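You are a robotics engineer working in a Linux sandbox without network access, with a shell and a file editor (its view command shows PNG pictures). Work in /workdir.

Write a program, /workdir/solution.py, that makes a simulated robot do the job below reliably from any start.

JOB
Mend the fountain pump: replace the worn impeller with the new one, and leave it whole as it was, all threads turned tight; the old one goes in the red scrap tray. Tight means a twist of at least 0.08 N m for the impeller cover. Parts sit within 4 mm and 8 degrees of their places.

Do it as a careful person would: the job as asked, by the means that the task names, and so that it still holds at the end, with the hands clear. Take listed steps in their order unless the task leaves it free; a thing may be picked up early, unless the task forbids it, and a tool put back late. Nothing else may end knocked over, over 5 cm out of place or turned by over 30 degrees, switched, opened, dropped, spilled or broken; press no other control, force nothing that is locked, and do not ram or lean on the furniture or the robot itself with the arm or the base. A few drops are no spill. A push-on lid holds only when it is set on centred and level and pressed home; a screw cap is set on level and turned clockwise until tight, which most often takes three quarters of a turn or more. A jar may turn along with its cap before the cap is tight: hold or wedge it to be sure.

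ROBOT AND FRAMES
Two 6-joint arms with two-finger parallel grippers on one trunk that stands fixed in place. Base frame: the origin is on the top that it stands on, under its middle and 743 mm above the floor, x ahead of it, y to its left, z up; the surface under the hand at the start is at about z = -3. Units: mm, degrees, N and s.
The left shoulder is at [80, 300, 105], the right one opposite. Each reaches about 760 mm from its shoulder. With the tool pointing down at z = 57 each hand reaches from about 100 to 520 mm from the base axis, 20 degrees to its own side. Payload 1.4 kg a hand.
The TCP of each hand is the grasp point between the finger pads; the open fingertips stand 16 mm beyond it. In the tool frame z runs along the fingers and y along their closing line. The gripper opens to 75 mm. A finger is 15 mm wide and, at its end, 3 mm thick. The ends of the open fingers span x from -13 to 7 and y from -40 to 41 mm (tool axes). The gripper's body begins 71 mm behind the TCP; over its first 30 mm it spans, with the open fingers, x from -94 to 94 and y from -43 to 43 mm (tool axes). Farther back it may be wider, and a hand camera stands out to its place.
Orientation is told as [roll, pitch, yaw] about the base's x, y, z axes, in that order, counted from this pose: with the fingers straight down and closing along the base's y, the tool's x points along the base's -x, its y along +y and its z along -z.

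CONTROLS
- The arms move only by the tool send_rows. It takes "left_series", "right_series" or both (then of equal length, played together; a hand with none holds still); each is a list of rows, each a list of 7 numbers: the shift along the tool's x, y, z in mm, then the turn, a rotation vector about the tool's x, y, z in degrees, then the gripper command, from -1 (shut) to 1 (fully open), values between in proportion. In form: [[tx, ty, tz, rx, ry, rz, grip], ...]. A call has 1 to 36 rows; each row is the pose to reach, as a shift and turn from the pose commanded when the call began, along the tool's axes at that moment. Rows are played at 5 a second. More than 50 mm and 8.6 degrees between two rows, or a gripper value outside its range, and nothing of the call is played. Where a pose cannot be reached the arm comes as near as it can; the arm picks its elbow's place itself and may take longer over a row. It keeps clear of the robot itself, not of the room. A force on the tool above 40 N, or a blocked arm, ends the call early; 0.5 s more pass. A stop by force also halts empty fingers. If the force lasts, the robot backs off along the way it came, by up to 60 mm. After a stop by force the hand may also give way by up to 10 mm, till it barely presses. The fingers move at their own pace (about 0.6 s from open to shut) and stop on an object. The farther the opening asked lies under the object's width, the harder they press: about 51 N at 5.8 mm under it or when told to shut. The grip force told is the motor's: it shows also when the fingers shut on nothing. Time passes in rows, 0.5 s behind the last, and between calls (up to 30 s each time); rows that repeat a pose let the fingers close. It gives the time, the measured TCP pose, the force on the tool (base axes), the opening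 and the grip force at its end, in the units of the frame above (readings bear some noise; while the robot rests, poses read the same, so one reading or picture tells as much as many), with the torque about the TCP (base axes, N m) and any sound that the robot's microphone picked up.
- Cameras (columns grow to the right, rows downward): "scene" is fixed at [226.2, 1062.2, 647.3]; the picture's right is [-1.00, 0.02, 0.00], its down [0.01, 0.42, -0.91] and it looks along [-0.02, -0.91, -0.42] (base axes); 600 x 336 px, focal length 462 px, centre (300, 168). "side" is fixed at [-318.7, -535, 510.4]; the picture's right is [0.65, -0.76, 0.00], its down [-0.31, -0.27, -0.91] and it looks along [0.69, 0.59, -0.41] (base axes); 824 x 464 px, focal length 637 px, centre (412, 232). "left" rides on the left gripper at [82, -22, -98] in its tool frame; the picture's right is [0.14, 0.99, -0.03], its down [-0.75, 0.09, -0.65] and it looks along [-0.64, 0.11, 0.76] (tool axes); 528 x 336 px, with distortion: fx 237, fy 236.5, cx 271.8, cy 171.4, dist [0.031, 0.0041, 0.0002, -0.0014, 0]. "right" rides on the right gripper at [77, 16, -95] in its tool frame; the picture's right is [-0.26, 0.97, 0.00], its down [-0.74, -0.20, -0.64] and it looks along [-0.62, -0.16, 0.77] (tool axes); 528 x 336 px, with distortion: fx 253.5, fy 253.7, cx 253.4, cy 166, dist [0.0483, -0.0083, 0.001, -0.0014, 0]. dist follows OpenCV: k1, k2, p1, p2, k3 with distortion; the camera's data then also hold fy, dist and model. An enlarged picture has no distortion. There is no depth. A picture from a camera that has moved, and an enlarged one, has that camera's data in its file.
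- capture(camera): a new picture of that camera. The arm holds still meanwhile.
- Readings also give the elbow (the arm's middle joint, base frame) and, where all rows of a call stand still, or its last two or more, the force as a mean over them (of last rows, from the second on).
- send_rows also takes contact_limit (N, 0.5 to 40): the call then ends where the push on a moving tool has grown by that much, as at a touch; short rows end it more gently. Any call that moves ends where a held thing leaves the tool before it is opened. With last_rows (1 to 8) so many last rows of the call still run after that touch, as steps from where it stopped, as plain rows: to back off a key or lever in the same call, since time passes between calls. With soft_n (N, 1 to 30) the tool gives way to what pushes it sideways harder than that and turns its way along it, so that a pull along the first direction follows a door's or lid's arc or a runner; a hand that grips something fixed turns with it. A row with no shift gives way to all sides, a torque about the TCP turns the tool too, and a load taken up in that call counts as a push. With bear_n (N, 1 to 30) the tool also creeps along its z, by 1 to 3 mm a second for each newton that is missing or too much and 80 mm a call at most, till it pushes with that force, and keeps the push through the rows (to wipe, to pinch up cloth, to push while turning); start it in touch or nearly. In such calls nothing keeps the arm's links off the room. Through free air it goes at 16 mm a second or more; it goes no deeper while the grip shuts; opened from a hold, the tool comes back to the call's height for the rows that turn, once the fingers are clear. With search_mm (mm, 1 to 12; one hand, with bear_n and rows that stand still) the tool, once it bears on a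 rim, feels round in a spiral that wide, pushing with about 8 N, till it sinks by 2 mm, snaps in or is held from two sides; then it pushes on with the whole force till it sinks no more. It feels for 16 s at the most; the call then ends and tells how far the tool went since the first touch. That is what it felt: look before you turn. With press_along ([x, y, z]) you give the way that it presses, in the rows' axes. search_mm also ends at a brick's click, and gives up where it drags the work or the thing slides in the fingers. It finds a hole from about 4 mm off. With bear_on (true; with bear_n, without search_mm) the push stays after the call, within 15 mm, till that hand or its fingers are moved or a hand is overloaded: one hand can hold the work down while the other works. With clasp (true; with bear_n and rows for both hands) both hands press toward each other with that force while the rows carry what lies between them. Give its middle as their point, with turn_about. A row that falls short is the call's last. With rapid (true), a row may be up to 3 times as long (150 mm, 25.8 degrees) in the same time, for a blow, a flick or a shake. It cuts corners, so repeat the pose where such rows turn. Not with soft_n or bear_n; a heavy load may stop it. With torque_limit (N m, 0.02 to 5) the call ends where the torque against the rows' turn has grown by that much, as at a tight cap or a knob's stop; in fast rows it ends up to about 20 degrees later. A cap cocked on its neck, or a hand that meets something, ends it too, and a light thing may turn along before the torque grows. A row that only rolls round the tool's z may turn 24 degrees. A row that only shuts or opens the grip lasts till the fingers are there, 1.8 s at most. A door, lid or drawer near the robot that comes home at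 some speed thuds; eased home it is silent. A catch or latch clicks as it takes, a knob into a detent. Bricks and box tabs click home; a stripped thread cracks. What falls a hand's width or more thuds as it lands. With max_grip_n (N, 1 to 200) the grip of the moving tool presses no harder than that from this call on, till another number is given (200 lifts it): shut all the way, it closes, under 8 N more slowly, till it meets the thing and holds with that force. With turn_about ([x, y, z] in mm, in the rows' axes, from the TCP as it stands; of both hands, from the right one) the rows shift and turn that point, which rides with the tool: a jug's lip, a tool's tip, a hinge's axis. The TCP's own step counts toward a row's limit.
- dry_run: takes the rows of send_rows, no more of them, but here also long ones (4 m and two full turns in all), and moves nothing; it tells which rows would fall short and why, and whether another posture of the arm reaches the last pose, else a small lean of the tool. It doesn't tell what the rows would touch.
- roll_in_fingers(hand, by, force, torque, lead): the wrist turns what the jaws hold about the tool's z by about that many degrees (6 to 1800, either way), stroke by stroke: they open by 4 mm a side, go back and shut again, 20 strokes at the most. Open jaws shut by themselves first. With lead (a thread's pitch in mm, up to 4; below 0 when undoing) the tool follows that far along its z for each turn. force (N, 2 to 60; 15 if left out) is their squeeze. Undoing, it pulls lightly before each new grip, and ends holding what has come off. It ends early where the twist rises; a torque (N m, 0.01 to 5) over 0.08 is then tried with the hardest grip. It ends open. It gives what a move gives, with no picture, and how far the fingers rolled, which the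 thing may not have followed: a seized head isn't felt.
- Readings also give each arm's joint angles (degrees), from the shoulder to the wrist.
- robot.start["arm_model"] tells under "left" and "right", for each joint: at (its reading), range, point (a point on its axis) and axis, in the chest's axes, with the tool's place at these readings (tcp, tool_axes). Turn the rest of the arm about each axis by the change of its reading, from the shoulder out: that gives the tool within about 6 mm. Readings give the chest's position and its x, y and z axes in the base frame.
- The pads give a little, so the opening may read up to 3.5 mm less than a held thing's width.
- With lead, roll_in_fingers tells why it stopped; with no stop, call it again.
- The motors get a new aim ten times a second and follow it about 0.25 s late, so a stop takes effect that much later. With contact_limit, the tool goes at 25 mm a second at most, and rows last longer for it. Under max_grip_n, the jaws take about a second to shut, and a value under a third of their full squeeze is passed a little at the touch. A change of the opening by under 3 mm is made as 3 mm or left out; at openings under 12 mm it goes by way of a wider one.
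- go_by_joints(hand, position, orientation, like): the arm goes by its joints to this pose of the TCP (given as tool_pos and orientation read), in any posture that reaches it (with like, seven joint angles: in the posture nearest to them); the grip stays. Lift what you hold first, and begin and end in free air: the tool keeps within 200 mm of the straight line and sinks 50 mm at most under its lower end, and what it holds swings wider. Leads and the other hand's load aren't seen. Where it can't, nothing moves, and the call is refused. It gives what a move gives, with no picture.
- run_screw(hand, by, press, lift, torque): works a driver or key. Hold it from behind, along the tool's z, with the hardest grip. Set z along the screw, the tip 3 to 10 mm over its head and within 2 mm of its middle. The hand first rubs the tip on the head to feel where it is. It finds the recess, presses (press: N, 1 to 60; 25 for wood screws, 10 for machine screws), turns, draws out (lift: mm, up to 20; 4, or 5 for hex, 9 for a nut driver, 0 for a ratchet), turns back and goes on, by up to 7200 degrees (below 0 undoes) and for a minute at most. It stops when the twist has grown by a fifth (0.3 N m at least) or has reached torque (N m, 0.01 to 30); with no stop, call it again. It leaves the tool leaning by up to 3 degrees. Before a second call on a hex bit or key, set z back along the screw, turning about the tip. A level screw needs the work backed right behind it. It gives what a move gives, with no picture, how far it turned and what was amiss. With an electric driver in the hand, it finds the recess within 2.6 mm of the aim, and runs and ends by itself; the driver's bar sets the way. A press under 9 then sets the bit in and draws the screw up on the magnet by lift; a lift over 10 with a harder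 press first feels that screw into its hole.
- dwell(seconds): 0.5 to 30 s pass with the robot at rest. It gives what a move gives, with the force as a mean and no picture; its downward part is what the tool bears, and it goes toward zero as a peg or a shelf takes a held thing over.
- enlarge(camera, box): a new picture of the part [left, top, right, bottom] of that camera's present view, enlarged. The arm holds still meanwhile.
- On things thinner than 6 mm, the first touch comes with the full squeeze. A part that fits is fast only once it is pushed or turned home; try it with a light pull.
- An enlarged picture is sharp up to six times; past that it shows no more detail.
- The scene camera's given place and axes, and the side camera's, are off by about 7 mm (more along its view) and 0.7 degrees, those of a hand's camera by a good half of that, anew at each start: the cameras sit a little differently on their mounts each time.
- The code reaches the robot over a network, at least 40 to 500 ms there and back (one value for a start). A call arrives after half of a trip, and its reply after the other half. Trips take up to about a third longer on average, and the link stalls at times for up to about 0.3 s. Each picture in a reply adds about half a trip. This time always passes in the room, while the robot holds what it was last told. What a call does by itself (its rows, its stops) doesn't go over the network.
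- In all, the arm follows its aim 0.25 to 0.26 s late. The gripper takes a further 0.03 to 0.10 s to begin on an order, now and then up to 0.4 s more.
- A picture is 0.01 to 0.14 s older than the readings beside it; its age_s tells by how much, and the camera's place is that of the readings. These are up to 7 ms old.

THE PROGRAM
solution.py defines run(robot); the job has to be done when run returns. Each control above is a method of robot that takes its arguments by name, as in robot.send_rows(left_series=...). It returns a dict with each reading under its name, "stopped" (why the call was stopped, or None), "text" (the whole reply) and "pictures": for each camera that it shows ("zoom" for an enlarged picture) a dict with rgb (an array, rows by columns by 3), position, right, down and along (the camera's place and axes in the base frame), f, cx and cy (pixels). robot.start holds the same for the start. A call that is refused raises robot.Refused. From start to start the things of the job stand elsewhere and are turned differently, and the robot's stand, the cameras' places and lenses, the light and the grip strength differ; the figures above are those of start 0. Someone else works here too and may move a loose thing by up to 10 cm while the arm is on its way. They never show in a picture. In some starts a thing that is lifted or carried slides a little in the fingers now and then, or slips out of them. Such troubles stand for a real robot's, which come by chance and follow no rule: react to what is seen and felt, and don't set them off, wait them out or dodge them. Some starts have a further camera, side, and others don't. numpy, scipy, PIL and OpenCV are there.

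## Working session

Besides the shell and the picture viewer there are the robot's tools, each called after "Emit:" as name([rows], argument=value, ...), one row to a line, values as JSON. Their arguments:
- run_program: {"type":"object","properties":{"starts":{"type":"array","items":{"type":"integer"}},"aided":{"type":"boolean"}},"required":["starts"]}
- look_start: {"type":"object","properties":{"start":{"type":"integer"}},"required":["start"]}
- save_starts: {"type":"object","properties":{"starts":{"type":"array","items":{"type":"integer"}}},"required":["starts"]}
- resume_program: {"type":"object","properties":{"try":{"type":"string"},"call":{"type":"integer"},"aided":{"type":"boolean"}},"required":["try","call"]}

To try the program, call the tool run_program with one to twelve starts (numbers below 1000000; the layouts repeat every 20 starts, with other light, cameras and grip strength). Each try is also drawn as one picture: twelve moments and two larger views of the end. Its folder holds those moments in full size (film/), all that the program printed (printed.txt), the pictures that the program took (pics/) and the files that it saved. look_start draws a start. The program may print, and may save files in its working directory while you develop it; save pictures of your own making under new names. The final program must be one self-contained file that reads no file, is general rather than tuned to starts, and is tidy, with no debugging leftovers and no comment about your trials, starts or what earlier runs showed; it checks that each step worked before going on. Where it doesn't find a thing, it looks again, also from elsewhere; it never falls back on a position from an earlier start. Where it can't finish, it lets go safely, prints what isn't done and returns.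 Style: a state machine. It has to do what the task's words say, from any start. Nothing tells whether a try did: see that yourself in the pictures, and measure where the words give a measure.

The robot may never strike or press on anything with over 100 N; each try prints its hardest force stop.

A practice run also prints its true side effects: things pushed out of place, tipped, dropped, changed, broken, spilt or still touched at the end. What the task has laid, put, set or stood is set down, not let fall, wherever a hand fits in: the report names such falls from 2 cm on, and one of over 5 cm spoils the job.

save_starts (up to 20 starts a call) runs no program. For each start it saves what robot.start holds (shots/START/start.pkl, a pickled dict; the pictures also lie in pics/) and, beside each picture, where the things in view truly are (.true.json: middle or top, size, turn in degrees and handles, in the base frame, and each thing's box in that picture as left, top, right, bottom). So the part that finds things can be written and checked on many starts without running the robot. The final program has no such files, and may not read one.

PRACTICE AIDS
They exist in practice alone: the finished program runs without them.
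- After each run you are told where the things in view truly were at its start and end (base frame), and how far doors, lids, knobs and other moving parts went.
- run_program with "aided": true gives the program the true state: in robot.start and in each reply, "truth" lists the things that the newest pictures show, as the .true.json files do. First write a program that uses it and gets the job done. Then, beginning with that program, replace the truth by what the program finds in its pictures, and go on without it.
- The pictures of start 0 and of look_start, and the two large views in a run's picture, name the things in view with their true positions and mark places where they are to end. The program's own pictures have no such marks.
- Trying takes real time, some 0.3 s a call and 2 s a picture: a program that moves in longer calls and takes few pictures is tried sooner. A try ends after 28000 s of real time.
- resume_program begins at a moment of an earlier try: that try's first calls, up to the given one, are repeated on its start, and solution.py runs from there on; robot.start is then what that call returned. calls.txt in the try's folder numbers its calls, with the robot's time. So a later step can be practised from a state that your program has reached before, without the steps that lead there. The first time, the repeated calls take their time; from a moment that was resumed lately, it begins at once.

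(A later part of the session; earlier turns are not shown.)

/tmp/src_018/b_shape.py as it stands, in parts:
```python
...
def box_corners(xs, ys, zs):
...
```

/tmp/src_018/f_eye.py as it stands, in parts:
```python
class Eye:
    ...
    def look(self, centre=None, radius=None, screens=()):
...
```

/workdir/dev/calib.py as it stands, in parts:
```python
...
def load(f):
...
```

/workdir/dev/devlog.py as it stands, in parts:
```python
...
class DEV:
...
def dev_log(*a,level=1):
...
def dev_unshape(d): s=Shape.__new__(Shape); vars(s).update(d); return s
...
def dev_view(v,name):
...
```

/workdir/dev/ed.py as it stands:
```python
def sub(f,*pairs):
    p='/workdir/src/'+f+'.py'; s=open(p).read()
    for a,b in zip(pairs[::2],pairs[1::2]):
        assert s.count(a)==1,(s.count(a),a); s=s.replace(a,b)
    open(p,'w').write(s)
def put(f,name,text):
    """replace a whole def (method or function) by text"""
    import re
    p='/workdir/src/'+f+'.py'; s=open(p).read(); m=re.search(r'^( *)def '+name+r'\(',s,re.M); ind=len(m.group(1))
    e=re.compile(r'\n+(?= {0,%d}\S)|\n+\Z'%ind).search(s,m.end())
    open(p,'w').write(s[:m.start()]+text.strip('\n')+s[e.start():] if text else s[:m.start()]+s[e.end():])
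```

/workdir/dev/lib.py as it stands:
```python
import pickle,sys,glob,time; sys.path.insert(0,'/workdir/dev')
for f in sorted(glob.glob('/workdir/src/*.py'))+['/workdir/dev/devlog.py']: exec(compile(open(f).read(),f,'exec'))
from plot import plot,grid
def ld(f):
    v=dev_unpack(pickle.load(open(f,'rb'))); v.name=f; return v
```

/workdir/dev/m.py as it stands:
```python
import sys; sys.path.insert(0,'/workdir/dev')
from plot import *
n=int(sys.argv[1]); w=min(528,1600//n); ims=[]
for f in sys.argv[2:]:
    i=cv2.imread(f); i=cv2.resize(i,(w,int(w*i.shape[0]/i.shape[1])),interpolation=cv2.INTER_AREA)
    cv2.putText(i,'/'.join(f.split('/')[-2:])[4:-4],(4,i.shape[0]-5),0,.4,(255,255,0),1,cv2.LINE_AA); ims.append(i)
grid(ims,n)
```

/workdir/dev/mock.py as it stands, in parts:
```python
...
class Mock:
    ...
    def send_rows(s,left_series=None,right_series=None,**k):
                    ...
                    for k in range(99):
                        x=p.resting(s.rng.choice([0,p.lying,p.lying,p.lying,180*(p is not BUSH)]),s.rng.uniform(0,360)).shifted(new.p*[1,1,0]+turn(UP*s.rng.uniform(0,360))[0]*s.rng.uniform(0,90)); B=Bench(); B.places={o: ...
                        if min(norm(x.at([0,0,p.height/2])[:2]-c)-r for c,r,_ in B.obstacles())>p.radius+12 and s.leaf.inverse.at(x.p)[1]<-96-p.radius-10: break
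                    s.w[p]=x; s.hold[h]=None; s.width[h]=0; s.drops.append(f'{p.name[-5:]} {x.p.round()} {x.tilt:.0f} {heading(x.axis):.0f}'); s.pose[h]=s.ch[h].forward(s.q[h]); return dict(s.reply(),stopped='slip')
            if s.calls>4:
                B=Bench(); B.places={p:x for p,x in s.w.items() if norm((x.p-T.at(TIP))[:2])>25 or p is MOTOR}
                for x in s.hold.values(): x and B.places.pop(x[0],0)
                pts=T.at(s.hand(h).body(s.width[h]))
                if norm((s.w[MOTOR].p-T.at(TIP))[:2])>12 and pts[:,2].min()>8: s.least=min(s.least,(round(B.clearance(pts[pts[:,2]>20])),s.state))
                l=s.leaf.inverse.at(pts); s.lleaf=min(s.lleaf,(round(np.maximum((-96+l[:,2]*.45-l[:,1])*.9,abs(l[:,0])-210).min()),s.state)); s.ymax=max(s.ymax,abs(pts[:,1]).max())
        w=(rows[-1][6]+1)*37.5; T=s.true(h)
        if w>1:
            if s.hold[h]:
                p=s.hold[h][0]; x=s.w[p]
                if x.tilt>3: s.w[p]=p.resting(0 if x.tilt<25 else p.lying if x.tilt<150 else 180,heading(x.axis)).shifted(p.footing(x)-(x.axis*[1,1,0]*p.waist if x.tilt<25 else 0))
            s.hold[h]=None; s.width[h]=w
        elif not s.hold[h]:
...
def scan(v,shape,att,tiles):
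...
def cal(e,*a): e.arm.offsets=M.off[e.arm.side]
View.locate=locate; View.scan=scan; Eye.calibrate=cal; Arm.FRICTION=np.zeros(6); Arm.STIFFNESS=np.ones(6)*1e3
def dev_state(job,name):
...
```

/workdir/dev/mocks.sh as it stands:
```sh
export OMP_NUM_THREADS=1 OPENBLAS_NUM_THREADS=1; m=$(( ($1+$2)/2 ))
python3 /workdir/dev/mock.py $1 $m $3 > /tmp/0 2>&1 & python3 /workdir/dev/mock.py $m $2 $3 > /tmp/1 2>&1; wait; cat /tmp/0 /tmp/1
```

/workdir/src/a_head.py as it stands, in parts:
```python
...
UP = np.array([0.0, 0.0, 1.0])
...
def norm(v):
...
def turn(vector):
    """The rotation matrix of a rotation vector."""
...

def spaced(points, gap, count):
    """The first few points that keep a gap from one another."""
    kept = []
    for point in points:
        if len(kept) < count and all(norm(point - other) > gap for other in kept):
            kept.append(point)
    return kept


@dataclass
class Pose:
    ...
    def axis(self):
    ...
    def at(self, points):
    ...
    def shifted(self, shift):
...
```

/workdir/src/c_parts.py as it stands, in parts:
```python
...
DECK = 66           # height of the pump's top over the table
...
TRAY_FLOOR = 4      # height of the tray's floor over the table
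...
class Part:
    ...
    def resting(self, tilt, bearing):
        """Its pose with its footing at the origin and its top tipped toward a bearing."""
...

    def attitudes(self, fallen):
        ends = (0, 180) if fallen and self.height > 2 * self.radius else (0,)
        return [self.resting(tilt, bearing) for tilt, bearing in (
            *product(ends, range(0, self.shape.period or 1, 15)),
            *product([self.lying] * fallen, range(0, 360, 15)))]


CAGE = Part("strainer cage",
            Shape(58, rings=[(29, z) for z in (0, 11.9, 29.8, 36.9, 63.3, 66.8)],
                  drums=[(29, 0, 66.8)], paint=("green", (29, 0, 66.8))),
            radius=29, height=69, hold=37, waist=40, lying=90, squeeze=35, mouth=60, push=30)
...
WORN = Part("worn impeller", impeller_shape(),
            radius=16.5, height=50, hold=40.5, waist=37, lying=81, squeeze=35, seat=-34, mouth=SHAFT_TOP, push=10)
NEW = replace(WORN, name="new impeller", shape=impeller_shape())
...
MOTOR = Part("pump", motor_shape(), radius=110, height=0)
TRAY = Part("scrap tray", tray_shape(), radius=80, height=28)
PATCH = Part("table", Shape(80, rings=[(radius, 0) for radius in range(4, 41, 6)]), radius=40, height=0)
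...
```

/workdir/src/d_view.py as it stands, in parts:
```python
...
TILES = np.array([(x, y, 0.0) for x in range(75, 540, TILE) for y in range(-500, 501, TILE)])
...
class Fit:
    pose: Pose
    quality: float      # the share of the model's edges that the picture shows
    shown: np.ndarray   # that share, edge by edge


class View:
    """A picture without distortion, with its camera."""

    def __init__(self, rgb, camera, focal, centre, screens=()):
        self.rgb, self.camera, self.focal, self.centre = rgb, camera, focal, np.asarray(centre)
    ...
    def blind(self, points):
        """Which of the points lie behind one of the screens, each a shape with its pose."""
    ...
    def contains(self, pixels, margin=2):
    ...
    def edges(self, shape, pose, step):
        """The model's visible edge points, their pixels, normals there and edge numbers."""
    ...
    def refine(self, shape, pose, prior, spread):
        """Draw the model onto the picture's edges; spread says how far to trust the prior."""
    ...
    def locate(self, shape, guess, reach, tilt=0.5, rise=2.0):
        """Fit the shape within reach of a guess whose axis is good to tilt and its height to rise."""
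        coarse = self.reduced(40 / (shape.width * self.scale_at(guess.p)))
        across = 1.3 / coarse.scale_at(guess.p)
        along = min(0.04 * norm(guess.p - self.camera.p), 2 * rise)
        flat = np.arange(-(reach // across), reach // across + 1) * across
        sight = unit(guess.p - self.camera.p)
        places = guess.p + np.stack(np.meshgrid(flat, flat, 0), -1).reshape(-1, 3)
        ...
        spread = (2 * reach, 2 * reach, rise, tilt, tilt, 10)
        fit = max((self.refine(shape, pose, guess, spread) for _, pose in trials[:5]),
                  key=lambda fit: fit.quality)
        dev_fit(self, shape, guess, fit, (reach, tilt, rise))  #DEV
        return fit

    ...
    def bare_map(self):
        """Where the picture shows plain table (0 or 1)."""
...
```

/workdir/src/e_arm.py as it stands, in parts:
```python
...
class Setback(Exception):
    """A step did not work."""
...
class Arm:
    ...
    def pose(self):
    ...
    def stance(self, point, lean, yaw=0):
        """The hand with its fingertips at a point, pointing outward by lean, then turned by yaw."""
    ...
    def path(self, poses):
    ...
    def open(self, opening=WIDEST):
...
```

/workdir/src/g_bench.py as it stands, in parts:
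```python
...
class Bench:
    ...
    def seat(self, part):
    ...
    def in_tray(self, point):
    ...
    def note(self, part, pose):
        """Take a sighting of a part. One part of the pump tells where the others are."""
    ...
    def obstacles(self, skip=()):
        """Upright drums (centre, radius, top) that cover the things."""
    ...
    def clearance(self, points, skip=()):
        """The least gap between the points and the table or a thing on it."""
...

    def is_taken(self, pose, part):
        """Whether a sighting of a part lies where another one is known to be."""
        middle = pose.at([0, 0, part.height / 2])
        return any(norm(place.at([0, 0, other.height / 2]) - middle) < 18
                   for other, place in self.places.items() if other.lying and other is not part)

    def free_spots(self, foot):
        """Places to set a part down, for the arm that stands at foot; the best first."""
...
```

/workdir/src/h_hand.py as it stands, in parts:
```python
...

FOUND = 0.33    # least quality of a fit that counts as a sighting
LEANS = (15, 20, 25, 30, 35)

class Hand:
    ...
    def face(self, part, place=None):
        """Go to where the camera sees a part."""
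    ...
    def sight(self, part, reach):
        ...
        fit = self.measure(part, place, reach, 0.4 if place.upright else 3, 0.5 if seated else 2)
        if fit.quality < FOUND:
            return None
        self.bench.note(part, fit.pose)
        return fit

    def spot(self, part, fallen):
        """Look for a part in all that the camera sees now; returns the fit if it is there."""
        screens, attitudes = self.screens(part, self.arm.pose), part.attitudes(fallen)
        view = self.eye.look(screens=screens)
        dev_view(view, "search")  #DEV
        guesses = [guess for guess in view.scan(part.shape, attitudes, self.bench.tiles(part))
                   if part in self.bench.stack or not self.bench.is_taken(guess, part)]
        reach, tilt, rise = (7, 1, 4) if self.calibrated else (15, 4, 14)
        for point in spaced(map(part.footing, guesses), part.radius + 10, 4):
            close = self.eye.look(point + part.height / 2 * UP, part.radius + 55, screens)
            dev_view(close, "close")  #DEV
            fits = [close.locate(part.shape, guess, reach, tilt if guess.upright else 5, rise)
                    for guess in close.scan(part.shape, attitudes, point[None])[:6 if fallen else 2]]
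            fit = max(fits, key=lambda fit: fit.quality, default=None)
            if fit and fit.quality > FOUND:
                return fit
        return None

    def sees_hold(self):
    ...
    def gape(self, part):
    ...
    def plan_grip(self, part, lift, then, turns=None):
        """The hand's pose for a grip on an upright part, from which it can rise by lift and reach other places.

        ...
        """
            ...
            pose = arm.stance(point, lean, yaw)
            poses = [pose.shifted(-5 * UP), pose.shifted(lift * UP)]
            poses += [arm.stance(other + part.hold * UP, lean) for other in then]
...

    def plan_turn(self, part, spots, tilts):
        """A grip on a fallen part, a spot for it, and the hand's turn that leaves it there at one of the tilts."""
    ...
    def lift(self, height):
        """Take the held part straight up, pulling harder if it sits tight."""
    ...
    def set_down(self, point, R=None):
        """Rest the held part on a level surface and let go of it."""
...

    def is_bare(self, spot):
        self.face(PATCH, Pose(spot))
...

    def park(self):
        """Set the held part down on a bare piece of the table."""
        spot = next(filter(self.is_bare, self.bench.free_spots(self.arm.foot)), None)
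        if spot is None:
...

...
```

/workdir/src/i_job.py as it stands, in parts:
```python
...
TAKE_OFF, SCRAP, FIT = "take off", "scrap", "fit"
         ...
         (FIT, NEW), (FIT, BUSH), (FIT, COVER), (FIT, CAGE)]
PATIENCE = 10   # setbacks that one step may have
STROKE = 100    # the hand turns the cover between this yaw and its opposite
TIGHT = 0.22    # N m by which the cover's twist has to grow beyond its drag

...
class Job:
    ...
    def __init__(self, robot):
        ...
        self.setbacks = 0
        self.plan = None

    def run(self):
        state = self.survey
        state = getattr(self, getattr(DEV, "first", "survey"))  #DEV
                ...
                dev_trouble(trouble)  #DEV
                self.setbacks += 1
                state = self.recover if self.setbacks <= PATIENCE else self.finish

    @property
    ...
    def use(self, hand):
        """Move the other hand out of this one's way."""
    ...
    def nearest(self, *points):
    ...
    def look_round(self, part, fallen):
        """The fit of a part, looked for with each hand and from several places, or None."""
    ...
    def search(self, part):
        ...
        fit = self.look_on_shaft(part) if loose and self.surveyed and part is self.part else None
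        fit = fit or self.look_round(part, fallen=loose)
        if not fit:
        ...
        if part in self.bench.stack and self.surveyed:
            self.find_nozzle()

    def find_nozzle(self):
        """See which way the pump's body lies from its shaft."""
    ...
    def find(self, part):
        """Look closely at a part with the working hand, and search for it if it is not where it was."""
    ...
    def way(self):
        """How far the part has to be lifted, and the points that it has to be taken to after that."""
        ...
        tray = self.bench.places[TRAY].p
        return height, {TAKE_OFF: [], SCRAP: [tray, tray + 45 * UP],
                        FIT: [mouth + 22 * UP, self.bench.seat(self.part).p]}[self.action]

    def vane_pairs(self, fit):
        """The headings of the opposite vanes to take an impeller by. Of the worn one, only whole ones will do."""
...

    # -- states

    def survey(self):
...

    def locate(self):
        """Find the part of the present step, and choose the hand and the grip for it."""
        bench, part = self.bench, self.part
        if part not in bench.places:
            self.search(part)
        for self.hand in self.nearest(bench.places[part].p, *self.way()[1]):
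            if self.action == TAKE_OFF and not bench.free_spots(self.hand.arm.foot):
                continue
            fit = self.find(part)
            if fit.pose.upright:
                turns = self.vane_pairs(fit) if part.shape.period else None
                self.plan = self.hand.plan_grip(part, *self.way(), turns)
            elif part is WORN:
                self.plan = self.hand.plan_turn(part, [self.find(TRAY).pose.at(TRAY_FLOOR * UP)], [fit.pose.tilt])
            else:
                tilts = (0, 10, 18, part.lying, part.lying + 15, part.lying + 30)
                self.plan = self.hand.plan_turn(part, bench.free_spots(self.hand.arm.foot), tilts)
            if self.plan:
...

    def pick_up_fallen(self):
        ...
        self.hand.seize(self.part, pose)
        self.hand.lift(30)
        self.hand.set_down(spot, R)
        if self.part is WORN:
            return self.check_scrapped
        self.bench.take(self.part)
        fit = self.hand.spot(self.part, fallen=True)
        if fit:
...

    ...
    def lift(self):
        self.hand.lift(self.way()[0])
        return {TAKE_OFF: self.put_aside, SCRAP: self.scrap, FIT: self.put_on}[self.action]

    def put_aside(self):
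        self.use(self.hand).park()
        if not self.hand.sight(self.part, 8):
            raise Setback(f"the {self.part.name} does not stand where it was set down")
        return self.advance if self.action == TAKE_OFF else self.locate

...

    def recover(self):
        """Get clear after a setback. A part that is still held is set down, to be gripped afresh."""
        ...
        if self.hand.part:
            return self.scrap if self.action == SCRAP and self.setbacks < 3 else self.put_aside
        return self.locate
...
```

View /workdir/pics/m.png

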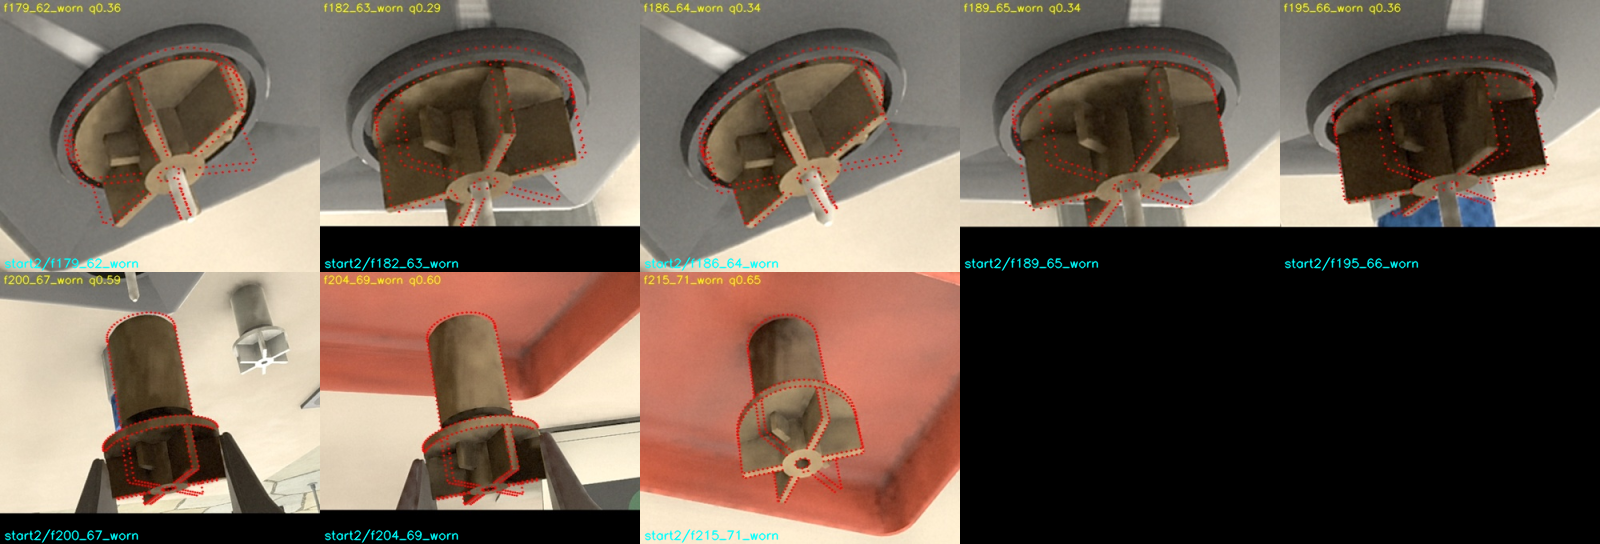

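```bash
cd /workdir && cat > /tmp/a.py <<'E'
import sys; sys.path.insert(0,'/workdir/dev')
from lib import *
for s in [2,0,4,10,12,19]:
  for f in sorted(glob.glob(f'runs/019_start{s}/f*_worn.pkl'),key=lambda f:int(f.split('_')[-2]))[:5 if s==2 else 3]:
    v=ld(f); d=v.d; g=Pose(*d['guess']); o=[]
    for tilt,rise in((.4,.5),(.4,4),(2,4)):
        fit=v.locate(WORN.shape,g,d['args'][0],tilt,rise); o.append(f'{fit.quality:.2f} {fit.pose.p-g.p} {np.degrees(fit.pose.axis[:2]).round(1)}')
    print(s,f[-16:-9],*o,sep=' | ')
E
python3 /tmp/a.py; grep -E "calibrated" runs/019_start2/log.txt | awk '{a[$3]=$0} END{for(k in a) print a[k]}' | cut -c1-250; grep -E "fit .*(cage|_30)" runs/019_start2/log.txt | sed -n 1,34p | cut -c1-130 | tail -16
```

```text
2 | f179_62 | 0.36 [ 2.11 -3.77  0.19] [0. 0.] | 0.48 [ 2.18 -0.41 -1.69] [ 0. -0.] | 0.40 [-1.61 -5.55  2.01] [1.8 0.3]
2 | f182_63 | 0.29 [-3.18  2.53  0.01] [ 0. -0.] | 0.34 [-0.77 -6.6   6.27] [-0.2 -0.1] | 0.51 [-2.34  4.28 -0.49] [0.  0.4]
2 | f186_64 | 0.34 [-1.85  0.09  0.17] [-0.1 -0. ] | 0.36 [-0.53  3.57 -1.88] [ 0.1 -0. ] | 0.36 [ 0.47  6.89 -4.3 ] [ 0.3 -0. ]
2 | f189_65 | 0.34 [1.2  1.23 0.1 ] [0. 0.] | 0.56 [-0.03  4.36 -1.02] [-0.1  0. ] | 0.56 [ 0.02  4.35 -1.01] [-0.1  0. ]
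2 | f195_66 | 0.36 [-1.42  2.55 -0.3 ] [-0.1 -0.2] | 0.38 [-1.77  3.61 -1.01] [-0.   0.1] | 0.47 [-1.69  3.88 -0.84] [-0.  -0.4]
0 | f177_71 | 0.58 [ 2.35  0.79 -0.18] [-0.  -0.1] | 0.58 [ 2.56  1.04 -0.54] [-0.  -0.1] | 0.58 [ 2.71  1.25 -0.51] [-0.2 -0.3]
0 | f180_72 | 0.51 [-0.97  0.13 -0.49] [ 0.1 -0. ] | 0.52 [-1.01  0.47 -0.92] [ 0. -0.] | 0.44 [ 1.7  -8.34  5.83] [-0.3  2.6]
0 | f184_73 | 0.51 [-0.49  0.32 -0.54] [ 0.1 -0. ] | 0.53 [-0.55  0.65 -0.86] [-0.  -0.1] | 0.52 [-0.7   0.94 -0.83] [ 0.2 -0.4]
4 | f186_89 | 0.53 [ 1.93 -1.05 -0.31] [ 0.  -0.1] | 0.54 [ 1.99 -0.65 -0.83] [ 0.  -0.1] | 0.55 [ 1.93 -0.4  -0.78] [ 0.1 -0.4]
4 | f189_90 | 0.55 [-1.37  1.44 -0.42] [-0.1  0. ] | 0.57 [-1.25  1.11 -0.89] [-0.  0.] | 0.57 [-1.16  1.   -0.85] [-0.2  0.2]
4 | f194_91 | 0.53 [ 1.22 -1.29 -0.34] [-0.  -0.1] | 0.55 [ 1.31 -0.73 -1.01] [ 0.  -0.1] | 0.55 [ 1.28 -0.47 -0.98] [ 0.1 -0.5]
10 | 203_169 | 0.47 [ 0.32 -2.03 -0.18] [ 0.  -0.1] | 0.47 [ 0.54 -1.77 -0.59] [ 0.1 -0.1] | 0.48 [ 0.64 -1.35 -0.6 ] [-0.  -0.7]
10 | 206_170 | 0.54 [-2.08  1.18 -0.47] [0. 0.] | 0.54 [-1.89  1.2  -0.68] [0. 0.] | 0.54 [-1.95  1.17 -0.69] [0.1 0.1]
10 | 209_171 | 0.48 [ 0.1   0.07 -0.44] [0. 0.] | 0.49 [ 0.3   0.09 -0.6 ] [0. 0.] | 0.49 [ 0.12  0.02 -0.6 ] [0.2 0.1]
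12 | f184_91 | 0.56 [ 0.8   0.66 -0.46] [0.  0.1] | 0.58 [ 1.34  0.4  -1.13] [0.  0.1] | 0.58 [ 1.36  0.15 -1.11] [0.  0.4]
12 | f187_92 | 0.56 [ 0.24 -0.03 -0.42] [0.  0.1] | 0.56 [ 0.44 -0.   -0.62] [0.  0.1] | 0.57 [ 0.36 -0.07 -0.6 ] [0.1 0.2]
12 | f190_93 | 0.50 [-0.08 -0.46 -0.42] [-0.   0.1] | 0.50 [ 0.16 -0.46 -0.61] [-0.   0.1] | 0.51 [ 0.17 -0.55 -0.6 ] [-0.   0.2]
19 | f207_91 | 0.54 [ 0.07  0.35 -0.23] [-0.  -0.1] | 0.55 [ 0.29  0.56 -0.58] [-0.  -0.1] | 0.55 [ 0.72  0.95 -0.53] [-0.6 -0.6]
19 | f210_92 | 0.57 [ 0.34 -0.03 -0.38] [-0.1  0.1] | 0.57 [ 0.47 -0.02 -0.55] [-0.   0.1] | 0.58 [ 0.61 -0.09 -0.52] [-0.3  0.2]
19 | f212_93 | 0.52 [-0.54  0.56 -0.46] [0.  0.2] | 0.52 [-0.34  0.56 -0.65] [0.  0.2] | 0.53 [-0.49  0.36 -0.63] [0.2 0.5]
  26   calibrated left [  0.03   0.32  -0.21   6.47   0.83   0.11   0.17   0.19   0.18   0.02   2.23  -0.07  28.81 -29.47  -2.47] [0.92 1.12 1.8  1.52 0.88 0.79 0.78 1.97] [-0.04 -0.82 -0.4 ]
  40   calibrated right [ -0.14   0.18   0.05  -2.02   0.51   1.17  -0.28   0.01  -0.32   5.8    1.46   1.8   -3.15 -29.52   4.49] [1.59 0.69 1.74 0.92 1.63 2.01] [ 0.53  0.67 -0.67]
  26    fit f026_19_cage q 0.62 at [344.77  64.65  65.93] d [ 1.4   0.5  -0.07] tilt [-0.35  0.02]
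  28    fit f028_20_30 q 0.79 at [-5.42 -1.98 -2.28] d [-5.42 -1.98 -2.28] tilt [-0.07 -0.12]
  30    fit f030_21_cage q 0.59 at [340.54  85.62  59.92] d [-2.83 21.47 -6.08] tilt [0.96 1.6 ]
  32    fit f032_22_cage q 0.57 at [343.66  64.46  67.31] d [0.29 0.31 1.31] tilt [ 0.09 -0.18]
  34    fit f034_23_cage q 0.6 at [342.64  67.03  66.53] d [-0.73  2.88  0.53] tilt [-0.4  -0.39]
  36    fit f036_24_cage q 0.57 at [343.26  64.22  66.57] d [-0.11  0.07  0.57] tilt [-0.03 -0.34]
  38    fit f038_25_cage q 0.54 at [344.86  63.81  66.52] d [ 1.49 -0.34  0.52] tilt [ 0.13 -0.03]
  40    fit f040_26_cage q 0.57 at [342.96  65.51  65.71] d [-0.41  1.36 -0.29] tilt [0.07 0.34]
  40    fit f040_27_cage q 0.6 at [344.22  63.52  65.65] d [ 0.85 -0.63 -0.35] tilt [0.06 0.08]
  40    fit f040_28_cage q 0.57 at [343.17  63.91  65.9 ] d [-0.2  -0.24 -0.1 ] tilt [ 0.06 -0.11]
  40    fit f040_29_cage q 0.6 at [342.4   64.81  65.95] d [-0.97  0.66 -0.05] tilt [-0.11 -0.12]
  40    fit f040_30_cage q 0.57 at [343.03  64.14  66.19] d [-0.34 -0.01  0.19] tilt [ 0.04 -0.17]
  40    fit f040_31_cage q 0.55 at [344.28  63.64  66.37] d [ 0.91 -0.51  0.37] tilt [ 0.08 -0.09]
  40    fit f040_32_cage q 0.57 at [343.18  65.18  65.73] d [-0.19  1.03 -0.27] tilt [0.07 0.28]
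  51    fit f051_42_cage q 0.66 at [343.85  64.69  65.88] d [ 0.48  0.54 -0.12] tilt [-0.06  0.05]
  54    fit f054_43_cage q 0.67 at [344.41  64.1   66.7 ] d [ 0.57 -0.59  0.7 ] tilt [-0.1   0.21]
```

```bash
cd /workdir && cat > /tmp/a.py <<'E'
import sys; sys.path.insert(0,'/workdir/dev')
from lib import *
N=dict(new=('new impeller',25),cage=('strainer cage',34),tray=('scrap tray',14),cover=('impeller cover',28),bush=('shaft bush',6))
for s in [0,1,2,3,4,5,6,9,10,11,12,19]:
    out={}
    for f in sorted(glob.glob(f'runs/019_start{s}/f*.pkl'),key=lambda f:int(f.split('_')[-2])):
        k=f.split('_')[-1][:-4]
        if k not in N or int(f.split('/')[-1][1:4])<46: continue
        d=pickle.load(open(f,'rb')); t=d['truth'].get(N[k][0])
        if d['q']<.5 or not t: continue
        p=Pose(*d['fit']); e=p.at([0,0,N[k][1]])-t['centre']
        if norm(e[:2])<60 and abs(e[2])<15 and (p.p[2]<10 or k=='cage' and abs(p.p[2]-66)<3): out.setdefault((k,p.p[2]>30),e)
    print(s,*[f'{k[0]}{"*"*int(k[1])}{e.round().astype(int)}' for k,e in out.items()])
E
python3 /tmp/a.py; for s in 0 1 2 3 4 5 6 9 10 11 12 19; do grep -E "calibrated" runs/019_start$s/log.txt | tr -d '[]' | awk '{a[$3]=sprintf("%s off %s %s %s %s %s %s shift %s %s %s",$3,$4,$5,$6,$7,$8,$9,$16,$17,$18)} END{print a["left"]" | "a["right"]}'; done
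```

```text
0 new[-1 -3  0] tray[-11  15   5] cage*[-3 -6  2] cage[-6 -2  0] cover[-4 -6  2]
1 tray[-5  5  1] cage*[1 4 2] cage[0 5 5] cover[2 3 2]
2 tray[ -2 -24   4] cage*[  7 -27   3] cage[  7 -32   5] cover[  4 -27   2] new[  2 -28   1]
3 tray[-6  2  8] cage*[-6 -7  5] cage[-10  -8   4] cover[-13  -5   5]
4 tray[-5 12  4] cage*[-7  9  4] cage[-9  9  4] cover[-11  12   4]
5 new[ 5 -9  2] tray[  6 -16   0] cage*[  6 -11   3] cage[  6 -15   6] cover[  3 -11   2]
6 tray[  0 -13   3] cage*[ 5 -9  3] cage[  3 -11   2]
9 tray[  3 -11  -2] cage*[ 8 -5 -1] cage[ 8 -1 -1] cover[ 4 -7  4]
10 tray[-7 -6  7] cage*[ -3 -15   4] cage[ -4 -13   2] cover[ -7 -12   3]
11 new[ -8 -13  -4] tray[-8 -5  2] cage*[ -1 -10  -1] cage[ -1 -12   1] cover[ 0 -9 -1]
12 tray[3 0 5] cage*[ 7 -3  2] cage[ 6 -2  2] cover[ 6 -6  6]
19 new[-21  -3   2] tray[-17  -3   3] cage*[-18  -3   4] cage[-18  -2   3] cover[-18  -2   7]
left off 0. 0.11 0.28 1.67 1.06 2.23 shift 2.25 -4.97 0.34 | right off 0.02 0.42 -0.09 0.91 2.17 2.15 shift -5.19 -4.69 1.94
left off 0.04 0.22 -0.11 -1.09 1.52 -1.78 shift -7.24 1.38 2.92 | right off -0.02 -0. -0.45 1.77 -0.81 -2.47 shift 5.69 2.9 -0.44
left off 0.03 0.32 -0.21 6.47 0.83 0.11 shift 28.81 -29.47 -2.47 | right off -0.14 0.18 0.05 -2.02 0.51 1.17 shift -3.15 -29.52 4.49
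left off 0.11 -0.06 0.38 0.72 4.28 -2.12 shift -6.96 -17.05 5.79 | right off -0.05 0.46 0.02 2.55 0.01 -2.43 shift 2.79 -8.5 4.98
left off 0.07 0.29 -0.38 -2.79 1.75 -2.47 shift -22.83 5.28 6.19 | right off 0.14 0.13 -0.13 -1.5 0.39 -3.88 shift -13.21 9.88 5.3
left off 0. 0.02 0.02 2.65 0.39 -1.77 shift 13.85 -13.2 -0.17 | right off -0.05 0.46 -0.28 -1.72 -1.14 -3.28 shift -2.22 -12.98 4.01
left off -0.09 -0.1 0.03 3.08 -1.09 2.78 shift 15.02 -2.22 -0.3 | right off -0.01 0.11 -0.36 0.05 2.59 -1.97 shift -0.36 -4.34 1.98
left off -0.05 0.14 -0.01 3.57 -1.45 -1.91 shift 22.23 -2.97 -3.48 | right off -0.09 0.35 -0.08 1.15 0.78 2.77 shift 9.92 0.09 -4.33
left off 0.04 -0.03 -0.2 2.44 1.19 0.62 shift 3.9 -15.2 1.04 | right off -0.05 0.66 0.66 -0.13 0.58 0.34 shift -2.82 -17.79 7.8
left off 0.02 0.22 -0.89 2.15 0.22 1.37 shift 3.51 -8.23 -4.24 | right off -0.19 0.08 0.65 3.9 0.61 2.34 shift 16.97 -14.51 -1.38
left off 0.01 -0.1 -0.29 -1.06 0.39 1.44 shift -0.36 -2.7 1.85 | right off 0.01 0.57 -0.09 -1.65 1.01 0.6 shift -2.59 -3.06 3.1
left off 0.16 0.24 0.37 -0.35 2.44 2.69 shift -22.13 -4.46 4.71 | right off 0.05 0.15 -0.27 1.47 -0.13 2.04 shift -12.52 -4.81 2.32
```

```bash
cd /workdir && PYTHONPATH=dev python3 - <<'E'
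from ed import *
sub('d_view','''        fit = max((self.refine(shape, pose, guess, spread) for _, pose in trials[:5]),
                  key=lambda fit: fit.quality)
''','''        fit = best_of(self.refine(shape, pose, guess, spread) for _, pose in trials[:5])
        nudges = np.array([sight * min(rise, along), *(shape.width / 25 * self.camera.R.T[:2])])
        for _ in range(3):
            last = fit
            poses = [fit.pose.shifted(nudge) for nudge in (*nudges, *-nudges)]
            poses += [fit.pose @ Pose(np.zeros(3), turn(UP * spin)) for spin in (6, -6) if shape.period]
            fit = best_of([fit, *(self.refine(shape, pose, guess, spread) for pose in poses)])
            if fit.quality < max(last.quality + 0.02, 0.25):
                break
''','''    shown: np.ndarray   # that share, edge by edge

''','''    shown: np.ndarray   # that share, edge by edge


def best_of(fits):
    return max(fits, key=lambda fit: fit.quality, default=None)

''')
E
cat > /tmp/a.py <<'E'
import sys; sys.path.insert(0,'/workdir/dev')
from lib import *
t0=time.time(); n=0
for s in map(int,sys.argv[1:]):
  for f in sorted(glob.glob(f'runs/019_start{s}/f*.pkl'),key=lambda f:int(f.split('_')[-2])):
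    v=ld(f); d=v.d; g=Pose(*d['guess'])
    if 'new' in f and (d['q']<.45 or not g.upright): continue
    fit=v.locate(dev_unshape(d['shape']),g,*d['args']); n+=1
    e=fit.pose.p-d['fit'][0]
    if fit.quality>d['q']+.04 or norm(e)>1.2: print(s,f.split('/')[-1],round(d['q'],2),round(fit.quality,2),e,d['args'])
print(n,time.time()-t0)
E
export OMP_NUM_THREADS=1; python3 /tmp/a.py 2 0 > /tmp/0 & python3 /tmp/a.py 19 11 > /tmp/1; wait; cat /tmp/0 /tmp/1
```

```text
2 f011_4_cage.pkl 0.5 0.65 [ 0.97 -0.57  0.25] (40, 4, 12)
2 f013_5_cage.pkl 0.48 0.68 [ 1.82 -1.45 -0.14] (12, 1.7, 5)
2 f015_6_cage.pkl 0.52 0.63 [-0.11 -0.67  0.48] (12, 1.7, 5)
2 f020_8_cage.pkl 0.59 0.68 [ 0.22 -0.14 -0.07] (12, 1.7, 5)
2 f043_33_pump.pkl 0.24 0.64 [ 1.98  7.56 -0.  ] (1, 0.4, 0.5)
2 f179_62_worn.pkl 0.36 0.49 [-0.21  2.08 -0.72] (16, 0.4, 0.5)
2 f182_63_worn.pkl 0.29 0.54 [ 0.93  2.04 -0.45] (6, 0.4, 0.5)
2 f186_64_worn.pkl 0.34 0.49 [ 0.58  2.25 -0.7 ] (16, 0.4, 0.5)
2 f189_65_worn.pkl 0.34 0.55 [-1.08  2.67 -0.88] (6, 0.4, 0.5)
2 f195_66_worn.pkl 0.36 0.48 [-0.15  0.66 -0.37] (6, 0.4, 0.5)
2 f435_447_shaft.pkl 0.41 0.54 [ 0.45 -0.27  0.52] (4, 0.4, 0.5)
2 f439_449_shaft.pkl 0.36 0.56 [ 1.56 -0.86  0.99] (4, 0.4, 0.5)
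2 f557_477_cover.pkl 0.59 0.64 [-0.44 -0.47  0.11] (4, 1.5, 1)
0 f024_15_cage.pkl 0.54 0.61 [0.38 0.41 0.6 ] (5, 1.5, 3)
0 f045_36_pump.pkl 0.43 0.48 [-2.02  0.2   0.01] (1, 0.4, 0.5)
0 f198_75_tray.pkl 0.27 0.5 [ 2.28 -9.09 -0.65] (16, 0.4, 2)
0 f201_76_tray.pkl 0.5 0.58 [ 7.12 -0.03 -5.46] (7, 1, 4)
0 f201_77_tray.pkl 0.31 0.39 [0.57 2.44 0.1 ] (7, 1, 4)
0 f203_78_tray.pkl 0.46 0.56 [ 2.42 -5.36 -1.3 ] (16, 0.4, 2)
0 f216_80_tray.pkl 0.52 0.55 [-1.36  3.    0.95] (16, 0.4, 2)
245 74.93372321128845
19 f045_36_pump.pkl 0.55 0.63 [-0.67  2.66 -0.07] (1, 0.4, 0.5)
19 f058_62_new.pkl 0.57 0.61 [ 1.29  1.52 -1.06] (7, 1, 4)
19 f058_65_new.pkl 0.57 0.61 [ 1.29  1.52 -1.06] (7, 1, 4)
19 f070_67_tray.pkl 0.29 0.39 [-3.02 -1.58  0.72] (7, 1, 4)
19 f070_68_tray.pkl 0.29 0.39 [-7.16 -7.06  1.65] (7, 1, 4)
19 f074_69_tray.pkl 0.53 0.57 [ 3.04 -0.88 -0.41] (7, 1, 4)
19 f219_95_tray.pkl 0.49 0.58 [-3.37 -6.79 -3.69] (16, 0.4, 2)
19 f497_147_cover.pkl 0.37 0.42 [-0.02 -0.01  0.03] (4, 0.4, 2)
11 f030_21_cage.pkl 0.33 0.51 [2.86 7.23 0.17] (40, 4, 12)
11 f032_22_cage.pkl 0.41 0.66 [0.06 2.85 0.08] (12, 1.7, 5)
11 f034_23_cage.pkl 0.5 0.66 [ 0.23 -1.19  2.15] (12, 1.7, 5)
11 f036_24_cage.pkl 0.32 0.6 [-4.78  1.79  5.77] (12, 1.7, 5)
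11 f038_25_cage.pkl 0.37 0.67 [ 1.27  2.02 -0.4 ] (12, 1.7, 5)
11 f045_36_pump.pkl 0.33 0.47 [-2.03 -0.34  0.1 ] (1, 0.4, 0.5)
11 f059_68_tray.pkl 0.37 0.41 [ 0.17 -2.7  -0.23] (7, 1, 4)
11 f196_93_tray.pkl 0.48 0.62 [ 0.93  0.1  -0.07] (16, 0.4, 2)
11 f472_143_cover.pkl 0.3 0.32 [-0.11  0.08 -2.76] (4, 0.4, 2)
245 73.37607431411743
```

```bash
cd /workdir && PYTHONPATH=dev python3 - <<'E'
from ed import *
put('c_parts','attitudes','''    def attitudes(self, fallen):
        """The ways in which it may stand and, if it may have fallen, those in which it may lie."""
        spins = range(0, self.shape.period or 1, 15)
        standing = [self.resting(0, spin) for spin in spins]
        lying = [self.resting(self.lying, bearing) for bearing in range(0, 360, 15)]
        lying += [self.resting(180, spin) for spin in spins if self.height > 2 * self.radius]
        return [standing, lying] if fallen else [standing]
''')
put('g_bench','clearance','''    def clearance(self, points, skip=(), floor=0):
        """The least gap between the points and the table or a thing on it."""
        centres, radii, tops = (np.array(column)[:, None] for column in zip(*self.obstacles(skip)))
        gaps = np.maximum(norm(points[:, :2] - centres) - radii, points[:, 2] - tops)
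        return min(gaps.min(), points[:, 2].min() - floor)
''')
put('g_bench','tiles','''    def surfaces(self, part, fallen):
        """The tiles that a missing part may be on, surface by surface."""
        if part in self.stack:
            near = norm((TILES - self.places[part].p)[:, :2]) < 140 if part in self.places else ...
            return [TILES[near] + (DECK + part.seat) * UP]
        if not fallen:
            return [TILES]
        deck = self.places[MOTOR].at(box_corners((-13, 37, 87), (-20, 20), [0]))
        tray = self.places[TRAY].at(box_corners((-25, 25), (-20, 20), [TRAY_FLOOR]))
        return [TILES, tray, deck] if part is WORN else [TILES, deck]
''')
put('g_bench','is_taken','''    def is_taken(self, pose, part):
        """Whether a sighting of a loose part lies where another one is known to be."""
        middle = pose.at([0, 0, part.height / 2])
        return part not in (*self.stack, TRAY) and any(
            norm(place.at([0, 0, other.height / 2]) - middle) < 0.7 * (part.radius + other.radius)
            for other, place in self.places.items() if other.lying and other is not part)
''')
put('g_bench','free_spots','''    def free_spots(self, part, feet):
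        """Places to set a part down that the arms which stand at the feet all reach; the best first."""
        spots = np.array([(x, y, 0.0) for x in range(150, 301, 10) for y in range(-400, 401, 10)])
        reaches = np.array([norm(spots - foot) for foot in feet])
        near, far = reaches.min(0), reaches.max(0)
        room = np.min([norm(spots[:, :2] - centre) - radius for centre, radius, _ in self.obstacles()], axis=0)
        cost = (norm(spots - self.places[MOTOR].p) / 10 + abs(far - 280) / 8 + np.maximum(far - 360, 0)
                - np.minimum(room, 115))
        free = (near > 195) & (far < 430) & (room > part.radius + 22)
        return spots[free][np.argsort(cost[free])]
''')
sub('h_hand','''FOUND = 0.33    # least quality of a fit that counts as a sighting
''','''FOUND = 0.33    # least quality of a fit that counts as a sighting where a thing is expected
SURE = 0.45     # the same where it is not
''','''        if fit.quality < FOUND:
            return None
        self.bench.note''','''        if fit.quality < (FOUND if place.upright else SURE):
            return None
        self.bench.note''','''pose.shifted(lift * UP)]''','''pose.shifted((lift + 12) * UP)]''')
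put('h_hand','spot','''    def spot(self, part, fallen):
        """Look for a part in all that the camera sees now; returns the fit if it is there."""
        screens = self.screens(part, self.arm.pose)
        view = self.eye.look(screens=screens)
        dev_view(view, "search")  #DEV
        reach, tilt, rise = (7, 1, 4) if self.calibrated else (15, 4, 14)
        for tiles, attitudes in product(self.bench.surfaces(part, fallen), part.attitudes(fallen)):
            guesses = [guess for guess in view.scan(part.shape, attitudes, tiles)
                       if not self.bench.is_taken(guess, part)]
            for point in spaced(map(part.footing, guesses), part.radius + 10, 4 if tiles[0, 2] == 0 else 2):
                close = self.eye.look(point + part.height / 2 * UP, part.radius + 55, screens)
                dev_view(close, "close")  #DEV
                fit = best_of(close.locate(part.shape, guess, reach, tilt if guess.upright else 5, rise)
                              for guess in close.scan(part.shape, attitudes, point[None])[:2 + len(attitudes) // 8])
                if fit and fit.quality > SURE and not self.bench.is_taken(fit.pose, part):
                    return fit
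        return None
''')
put('h_hand','is_bare','''    def spots(self, part, *others):
        """Places where this hand has room to set a part down, within reach of the other hands too."""
        body = self.body(self.gape(part))
        spots = self.bench.free_spots(part, [hand.arm.foot for hand in (self, *others)])
        poses = (self.arm.stance(spot + part.hold * UP, LEANS[0]) for spot in spots)
        return spaced((spot for spot, pose in zip(spots, poses)
                       if self.bench.clearance(pose.at(body), [part], floor=-np.inf) > 15), 45, 6)

    def is_bare(self, spot):
        self.face(PATCH, Pose(spot))
        view = self.eye.look(screens=self.screens(PATCH, self.arm.pose))
        dev_view(view, "spot")  #DEV
        points, pixels, _, _ = view.edges(PATCH.shape, Pose(spot), 4)
        u, v = np.rint(pixels[view.contains(pixels) & ~view.blind(points)]).astype(int).T
        dev_log("  spot", spot, view.bare_map[v, u].mean())  #DEV
        return view.bare_map[v, u].mean()
'''.replace('def is_bare(self, spot):','def bareness(self, spot):\n        """The share of the table round a spot that the camera shows bare."""'))
put('h_hand','park','''    def park(self, *others):
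        """Set the held part down on a bare piece of the table, where the other hands reach it too."""
        best, most = None, 0.7
        for spot in self.spots(self.part, *others):
            bareness = self.bareness(spot)
            if bareness > most:
                best, most = spot, bareness
            if most > 0.93:
                break
        if best is None:
            raise Setback(f"there is no bare place for the {self.part.name}")
        self.set_down(best)
''')
put('a_head','spaced','''def spaced(points, gap, count):
    """The first few points that keep a gap from one another."""
    kept = []
    for point in points:
        if all(norm(point - other) > gap for other in kept):
            kept.append(point)
        if len(kept) == count:
            break
    return kept
''')
sub('i_job','PATIENCE = 10   # setbacks that one step may have','PATIENCE = 12   # setbacks that one step may have\nREACH = 520     # no hand works farther than this from the foot of its arm','TIGHT = 0.22 ','TIGHT = 0.27 ',
'''        self.plan = None

''','''        self.plan = None
        self.takers = []    # the hands that have to reach the part where it is set down

''',
'self.look_round(part, fallen=loose)','self.look_round(part, fallen=loose and (self.surveyed or self.setbacks > 0))',
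'''        self.find_nozzle()
        self.search(NEW)''','''        drift = np.mean([hand.arm.shift for hand in self.hands], axis=0) * [1, 1, 0]
        for hand in self.hands:
            hand.arm.shift -= drift
        self.bench.note(CAGE, self.bench.places[CAGE].shifted(-drift))
        self.find_nozzle()
        self.search(NEW)''',
'''        self.setbacks += 1
        return self.locate if self.setbacks <= PATIENCE else self.finish
''','''        return self.retry
''',
'''        return {TAKE_OFF: self.put_aside, SCRAP: self.scrap, FIT: self.put_on}[self.action]''',
'''        if self.action == TAKE_OFF or self.takers:
            return self.put_aside
        return self.scrap if self.action == SCRAP else self.put_on''',
'self.use(self.hand).park()','self.use(self.hand).park(*self.takers)',
'return self.advance if self.action == TAKE_OFF else self.locate','return self.advance if self.action == TAKE_OFF else self.retry',
'''    def recover(self):''','''    def retry(self):
        self.setbacks += 1
        return self.locate if self.setbacks <= PATIENCE else self.finish

    def recover(self):''',
'self.action == SCRAP and self.setbacks < 3 else','self.action == SCRAP and self.setbacks < 4 and not self.takers else')
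put('i_job','locate','''    def locate(self):
        """Find the part of the present step, and choose the hand and the grip for it.

        Where no hand can take it all the way, one passes it to the other by way of the table.
        """
        if self.part not in self.bench.places:
            self.search(self.part)
        for self.takers in ([], self.hands):
            points = self.bench.places[self.part].p, *self.way()[1]
            for self.hand in self.nearest(*points):
                if max(map(self.hand.distance, points)) < REACH:
                    fit = self.find(self.part)
                    self.plan = self.plan_for(fit)
                    if self.plan:
                        return self.grip if fit.pose.upright else self.pick_up_fallen
        raise Setback(f"neither hand can get at the {self.part.name}")
''')
sub('i_job','''    # -- states
''','''    def plan_for(self, fit):
        """How the working hand can take the part, as it has just seen it, or None."""
        hand, part = self.hand, self.part
        if fit.pose.upright:
            return hand.plan_grip(part, *self.way(), self.vane_pairs(fit) if part.shape.period else None)
        tray = self.bench.places[TRAY].at(TRAY_FLOOR * UP)
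        if part is WORN and not self.takers:
            return hand.plan_turn(part, [tray], [fit.pose.tilt])
        tilts = (0, 10, 18, part.lying, part.lying + 15, part.lying + 30)
        return hand.plan_turn(part, hand.spots(part, *self.takers), tilts)

    # -- states
''','''        return height, {TAKE_OFF: [], SCRAP: [tray, tray + 45 * UP],
                        FIT: [mouth + 22 * UP, self.bench.seat(self.part).p]}[self.action]''','''        if self.action == TAKE_OFF or self.takers:
            return height, []
        return height, [tray, tray + 45 * UP] if self.action == SCRAP else [mouth + 22 * UP, self.bench.seat(self.part).p]''',
'''        self.hand.lift(30)
        self.hand.set_down(spot, R)
        if self.part is WORN:
            return self.check_scrapped
''','''        self.hand.lift(30)
        if self.bench.in_tray(spot):
            self.hand.set_down(self.find(TRAY).pose.at(TRAY_FLOOR * UP), R)
            return self.check_scrapped
        self.hand.set_down(spot, R)
''')
E
sed -i 's/^View.locate=locate;/Hand.bareness=lambda h,s:(h.face(PATCH,Pose(s)),1)[1]; View.locate=locate;/' dev/mock.py; sh dev/mocks.sh 0 20
```

```text
0 ok 424 1849 11s 12 grip leaf 81 put_aside y 418  [] 0 
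1 FAIL 174 870 7s 15 survey leaf 81 unscrew y 402  [] 0 put_aside: there is no bare place for the impeller cover
2 ok 425 1836 12s 15 survey leaf 53 tighten y 419  [] 0 
3 ok 424 1810 11s 12 survey leaf 74 tighten y 431  [] 0 
4 ok 440 1943 13s 15 survey leaf 101 locate y 441  [] 0 
5 ok 425 1831 12s 15 survey leaf 91 grip y 407  [] 0 
6 FAIL 176 917 6s 13 survey leaf 38 put_aside y 402  [] 0 put_aside: there is no bare place for the impeller cover
7 ok 422 1830 13s 16 survey leaf 122 scrap y 467  [] 0 
8 ok 446 2092 13s 15 survey leaf 80 locate y 502  [] 0 
9 ok 423 1897 15s 15 survey leaf 126 tighten y 504  [] 0 
10 ok 426 1910 13s 1 grip leaf 92 locate y 490  [] 0 
11 ok 428 1837 12s 13 survey leaf 109 scrap y 402  [] 0 
12 ok 419 1809 14s 15 survey leaf 75 grip y 504  [] 0 
13 ok 429 1936 13s 14 survey leaf 52 grip y 455  [] 0 
14 ok 432 1902 13s 14 survey leaf 100 tighten y 502  [] 0 
15 ok 446 2014 13s 13 survey leaf 141 grip y 419  [] 0 
16 FAIL 186 963 7s 22 locate leaf 122 unscrew y 402  [] 0 put_aside: there is no bare place for the impeller cover
17 ok 428 1870 12s 14 survey leaf 41 grip y 431  [] 0 
18 ok 419 1832 15s 14 survey leaf 127 tighten y 455  [] 0 
19 FAIL 195 977 8s 14 survey leaf 97 put_aside y 403  [] 0 put_aside: there is no bare place for the shaft bush
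```

```bash
cd /workdir && PYTHONPATH=dev python3 - <<'E'
from ed import *
sub('i_job','''                if max(map(self.hand.distance, points)) < REACH:
''','''                has_room = points[1:] or len(self.hand.spots(self.part)) > 1
                if has_room and max(map(self.hand.distance, points)) < REACH:
''')
E
sh dev/mocks.sh 0 20; sh dev/mocks.sh 20 40 move
```

```text
0 FAIL 102 469 7s 12 survey leaf 99 put_aside y 418  [] 0 locate: neither hand can get at the impeller cover
1 ok 443 2055 14s 15 survey leaf 79 scrap y 490  [] 0 
2 ok 425 1836 13s 15 survey leaf 53 tighten y 419  [] 0 
3 ok 424 1810 12s 12 survey leaf 74 tighten y 431  [] 0 
4 ok 440 1943 12s 15 survey leaf 101 locate y 441  [] 0 
5 ok 425 1831 12s 15 survey leaf 91 grip y 407  [] 0 
6 ok 446 2079 14s 13 survey leaf 26 put_on y 430  [] 0 
7 ok 422 1830 14s 16 survey leaf 122 scrap y 467  [] 0 
8 ok 446 2092 14s 15 survey leaf 80 locate y 502  [] 0 
9 ok 423 1897 16s 15 survey leaf 126 tighten y 504  [] 0 
10 ok 426 1910 14s 1 grip leaf 92 locate y 490  [] 0 
11 ok 428 1837 12s 13 survey leaf 109 scrap y 402  [] 0 
12 ok 419 1809 15s 15 survey leaf 75 grip y 504  [] 0 
13 ok 429 1936 12s 14 survey leaf 52 grip y 455  [] 0 
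14 ok 432 1902 12s 14 survey leaf 100 tighten y 502  [] 0 
15 ok 446 2014 14s 13 survey leaf 141 grip y 419  [] 0 
16 ok 455 2105 15s 20 lift leaf 61 grip y 445  [] 0 
17 ok 428 1870 13s 14 survey leaf 41 grip y 431  [] 0 
18 ok 419 1832 16s 14 survey leaf 127 tighten y 455  [] 0 
19 ok 441 2083 15s 14 survey leaf 13 locate y 479  [] 0 
20 FAIL 102 460 8s -3 put_aside leaf 99 put_aside y 418  [] 0 locate: neither hand can get at the impeller cover
21 ok 496 2382 17s 13 grip leaf 78 scrap y 490  [] 0 
22 ok 457 1950 15s 13 survey leaf 36 grip y 419  [] 0 
23 ok 448 1914 13s 12 survey leaf 74 tighten y 500  [] 0 
24 ok 486 2076 14s 15 survey leaf 101 locate y 441  [] 0 
25 ok 451 1960 14s 15 survey leaf 91 grip y 483  [] 0 
26 ok 476 2228 14s 5 lift leaf 26 put_on y 402  [] 0 
27 ok 423 1853 13s 16 survey leaf 127 grip y 467  [] 0 
28 ok 485 2213 15s 12 put_aside leaf 59 lift y 502  [] 0 
29 ok 440 1918 15s 15 survey leaf 126 tighten y 504  [] 0 
30 ok 443 1926 16s 1 grip leaf 92 locate y 490  [] 0 
31 ok 473 2057 15s 12 grip leaf 106 grip y 485  [] 0 
32 ok 433 1890 16s 13 survey leaf 75 grip y 522  [] 0 
33 ok 445 2059 14s 8 grip leaf 52 grip y 455  [] 0 
34 ok 475 2080 14s 11 grip leaf 96 tighten y 502  [] 0 
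35 ok 468 2068 13s 13 survey leaf 141 grip y 419  [] 0 
36 ok 489 2299 15s 13 grip leaf 61 grip y 445  [] 0 
37 ok 478 2139 14s 14 survey leaf 41 put_aside y 431  [] 0 
38 ok 454 1981 17s 14 survey leaf 127 tighten y 455  [] 0 
39 ok 482 2270 15s 12 survey leaf 9 grip y 479  [] 0 
```

```bash
cd /workdir && python3 dev/m.py 3 shots/0/pics/*scene.png shots/19/pics/*scene.png shots/6/pics/*scene.png $(ls shots/*/pics/*side.png | head -3)
```

```text
(no output)
```

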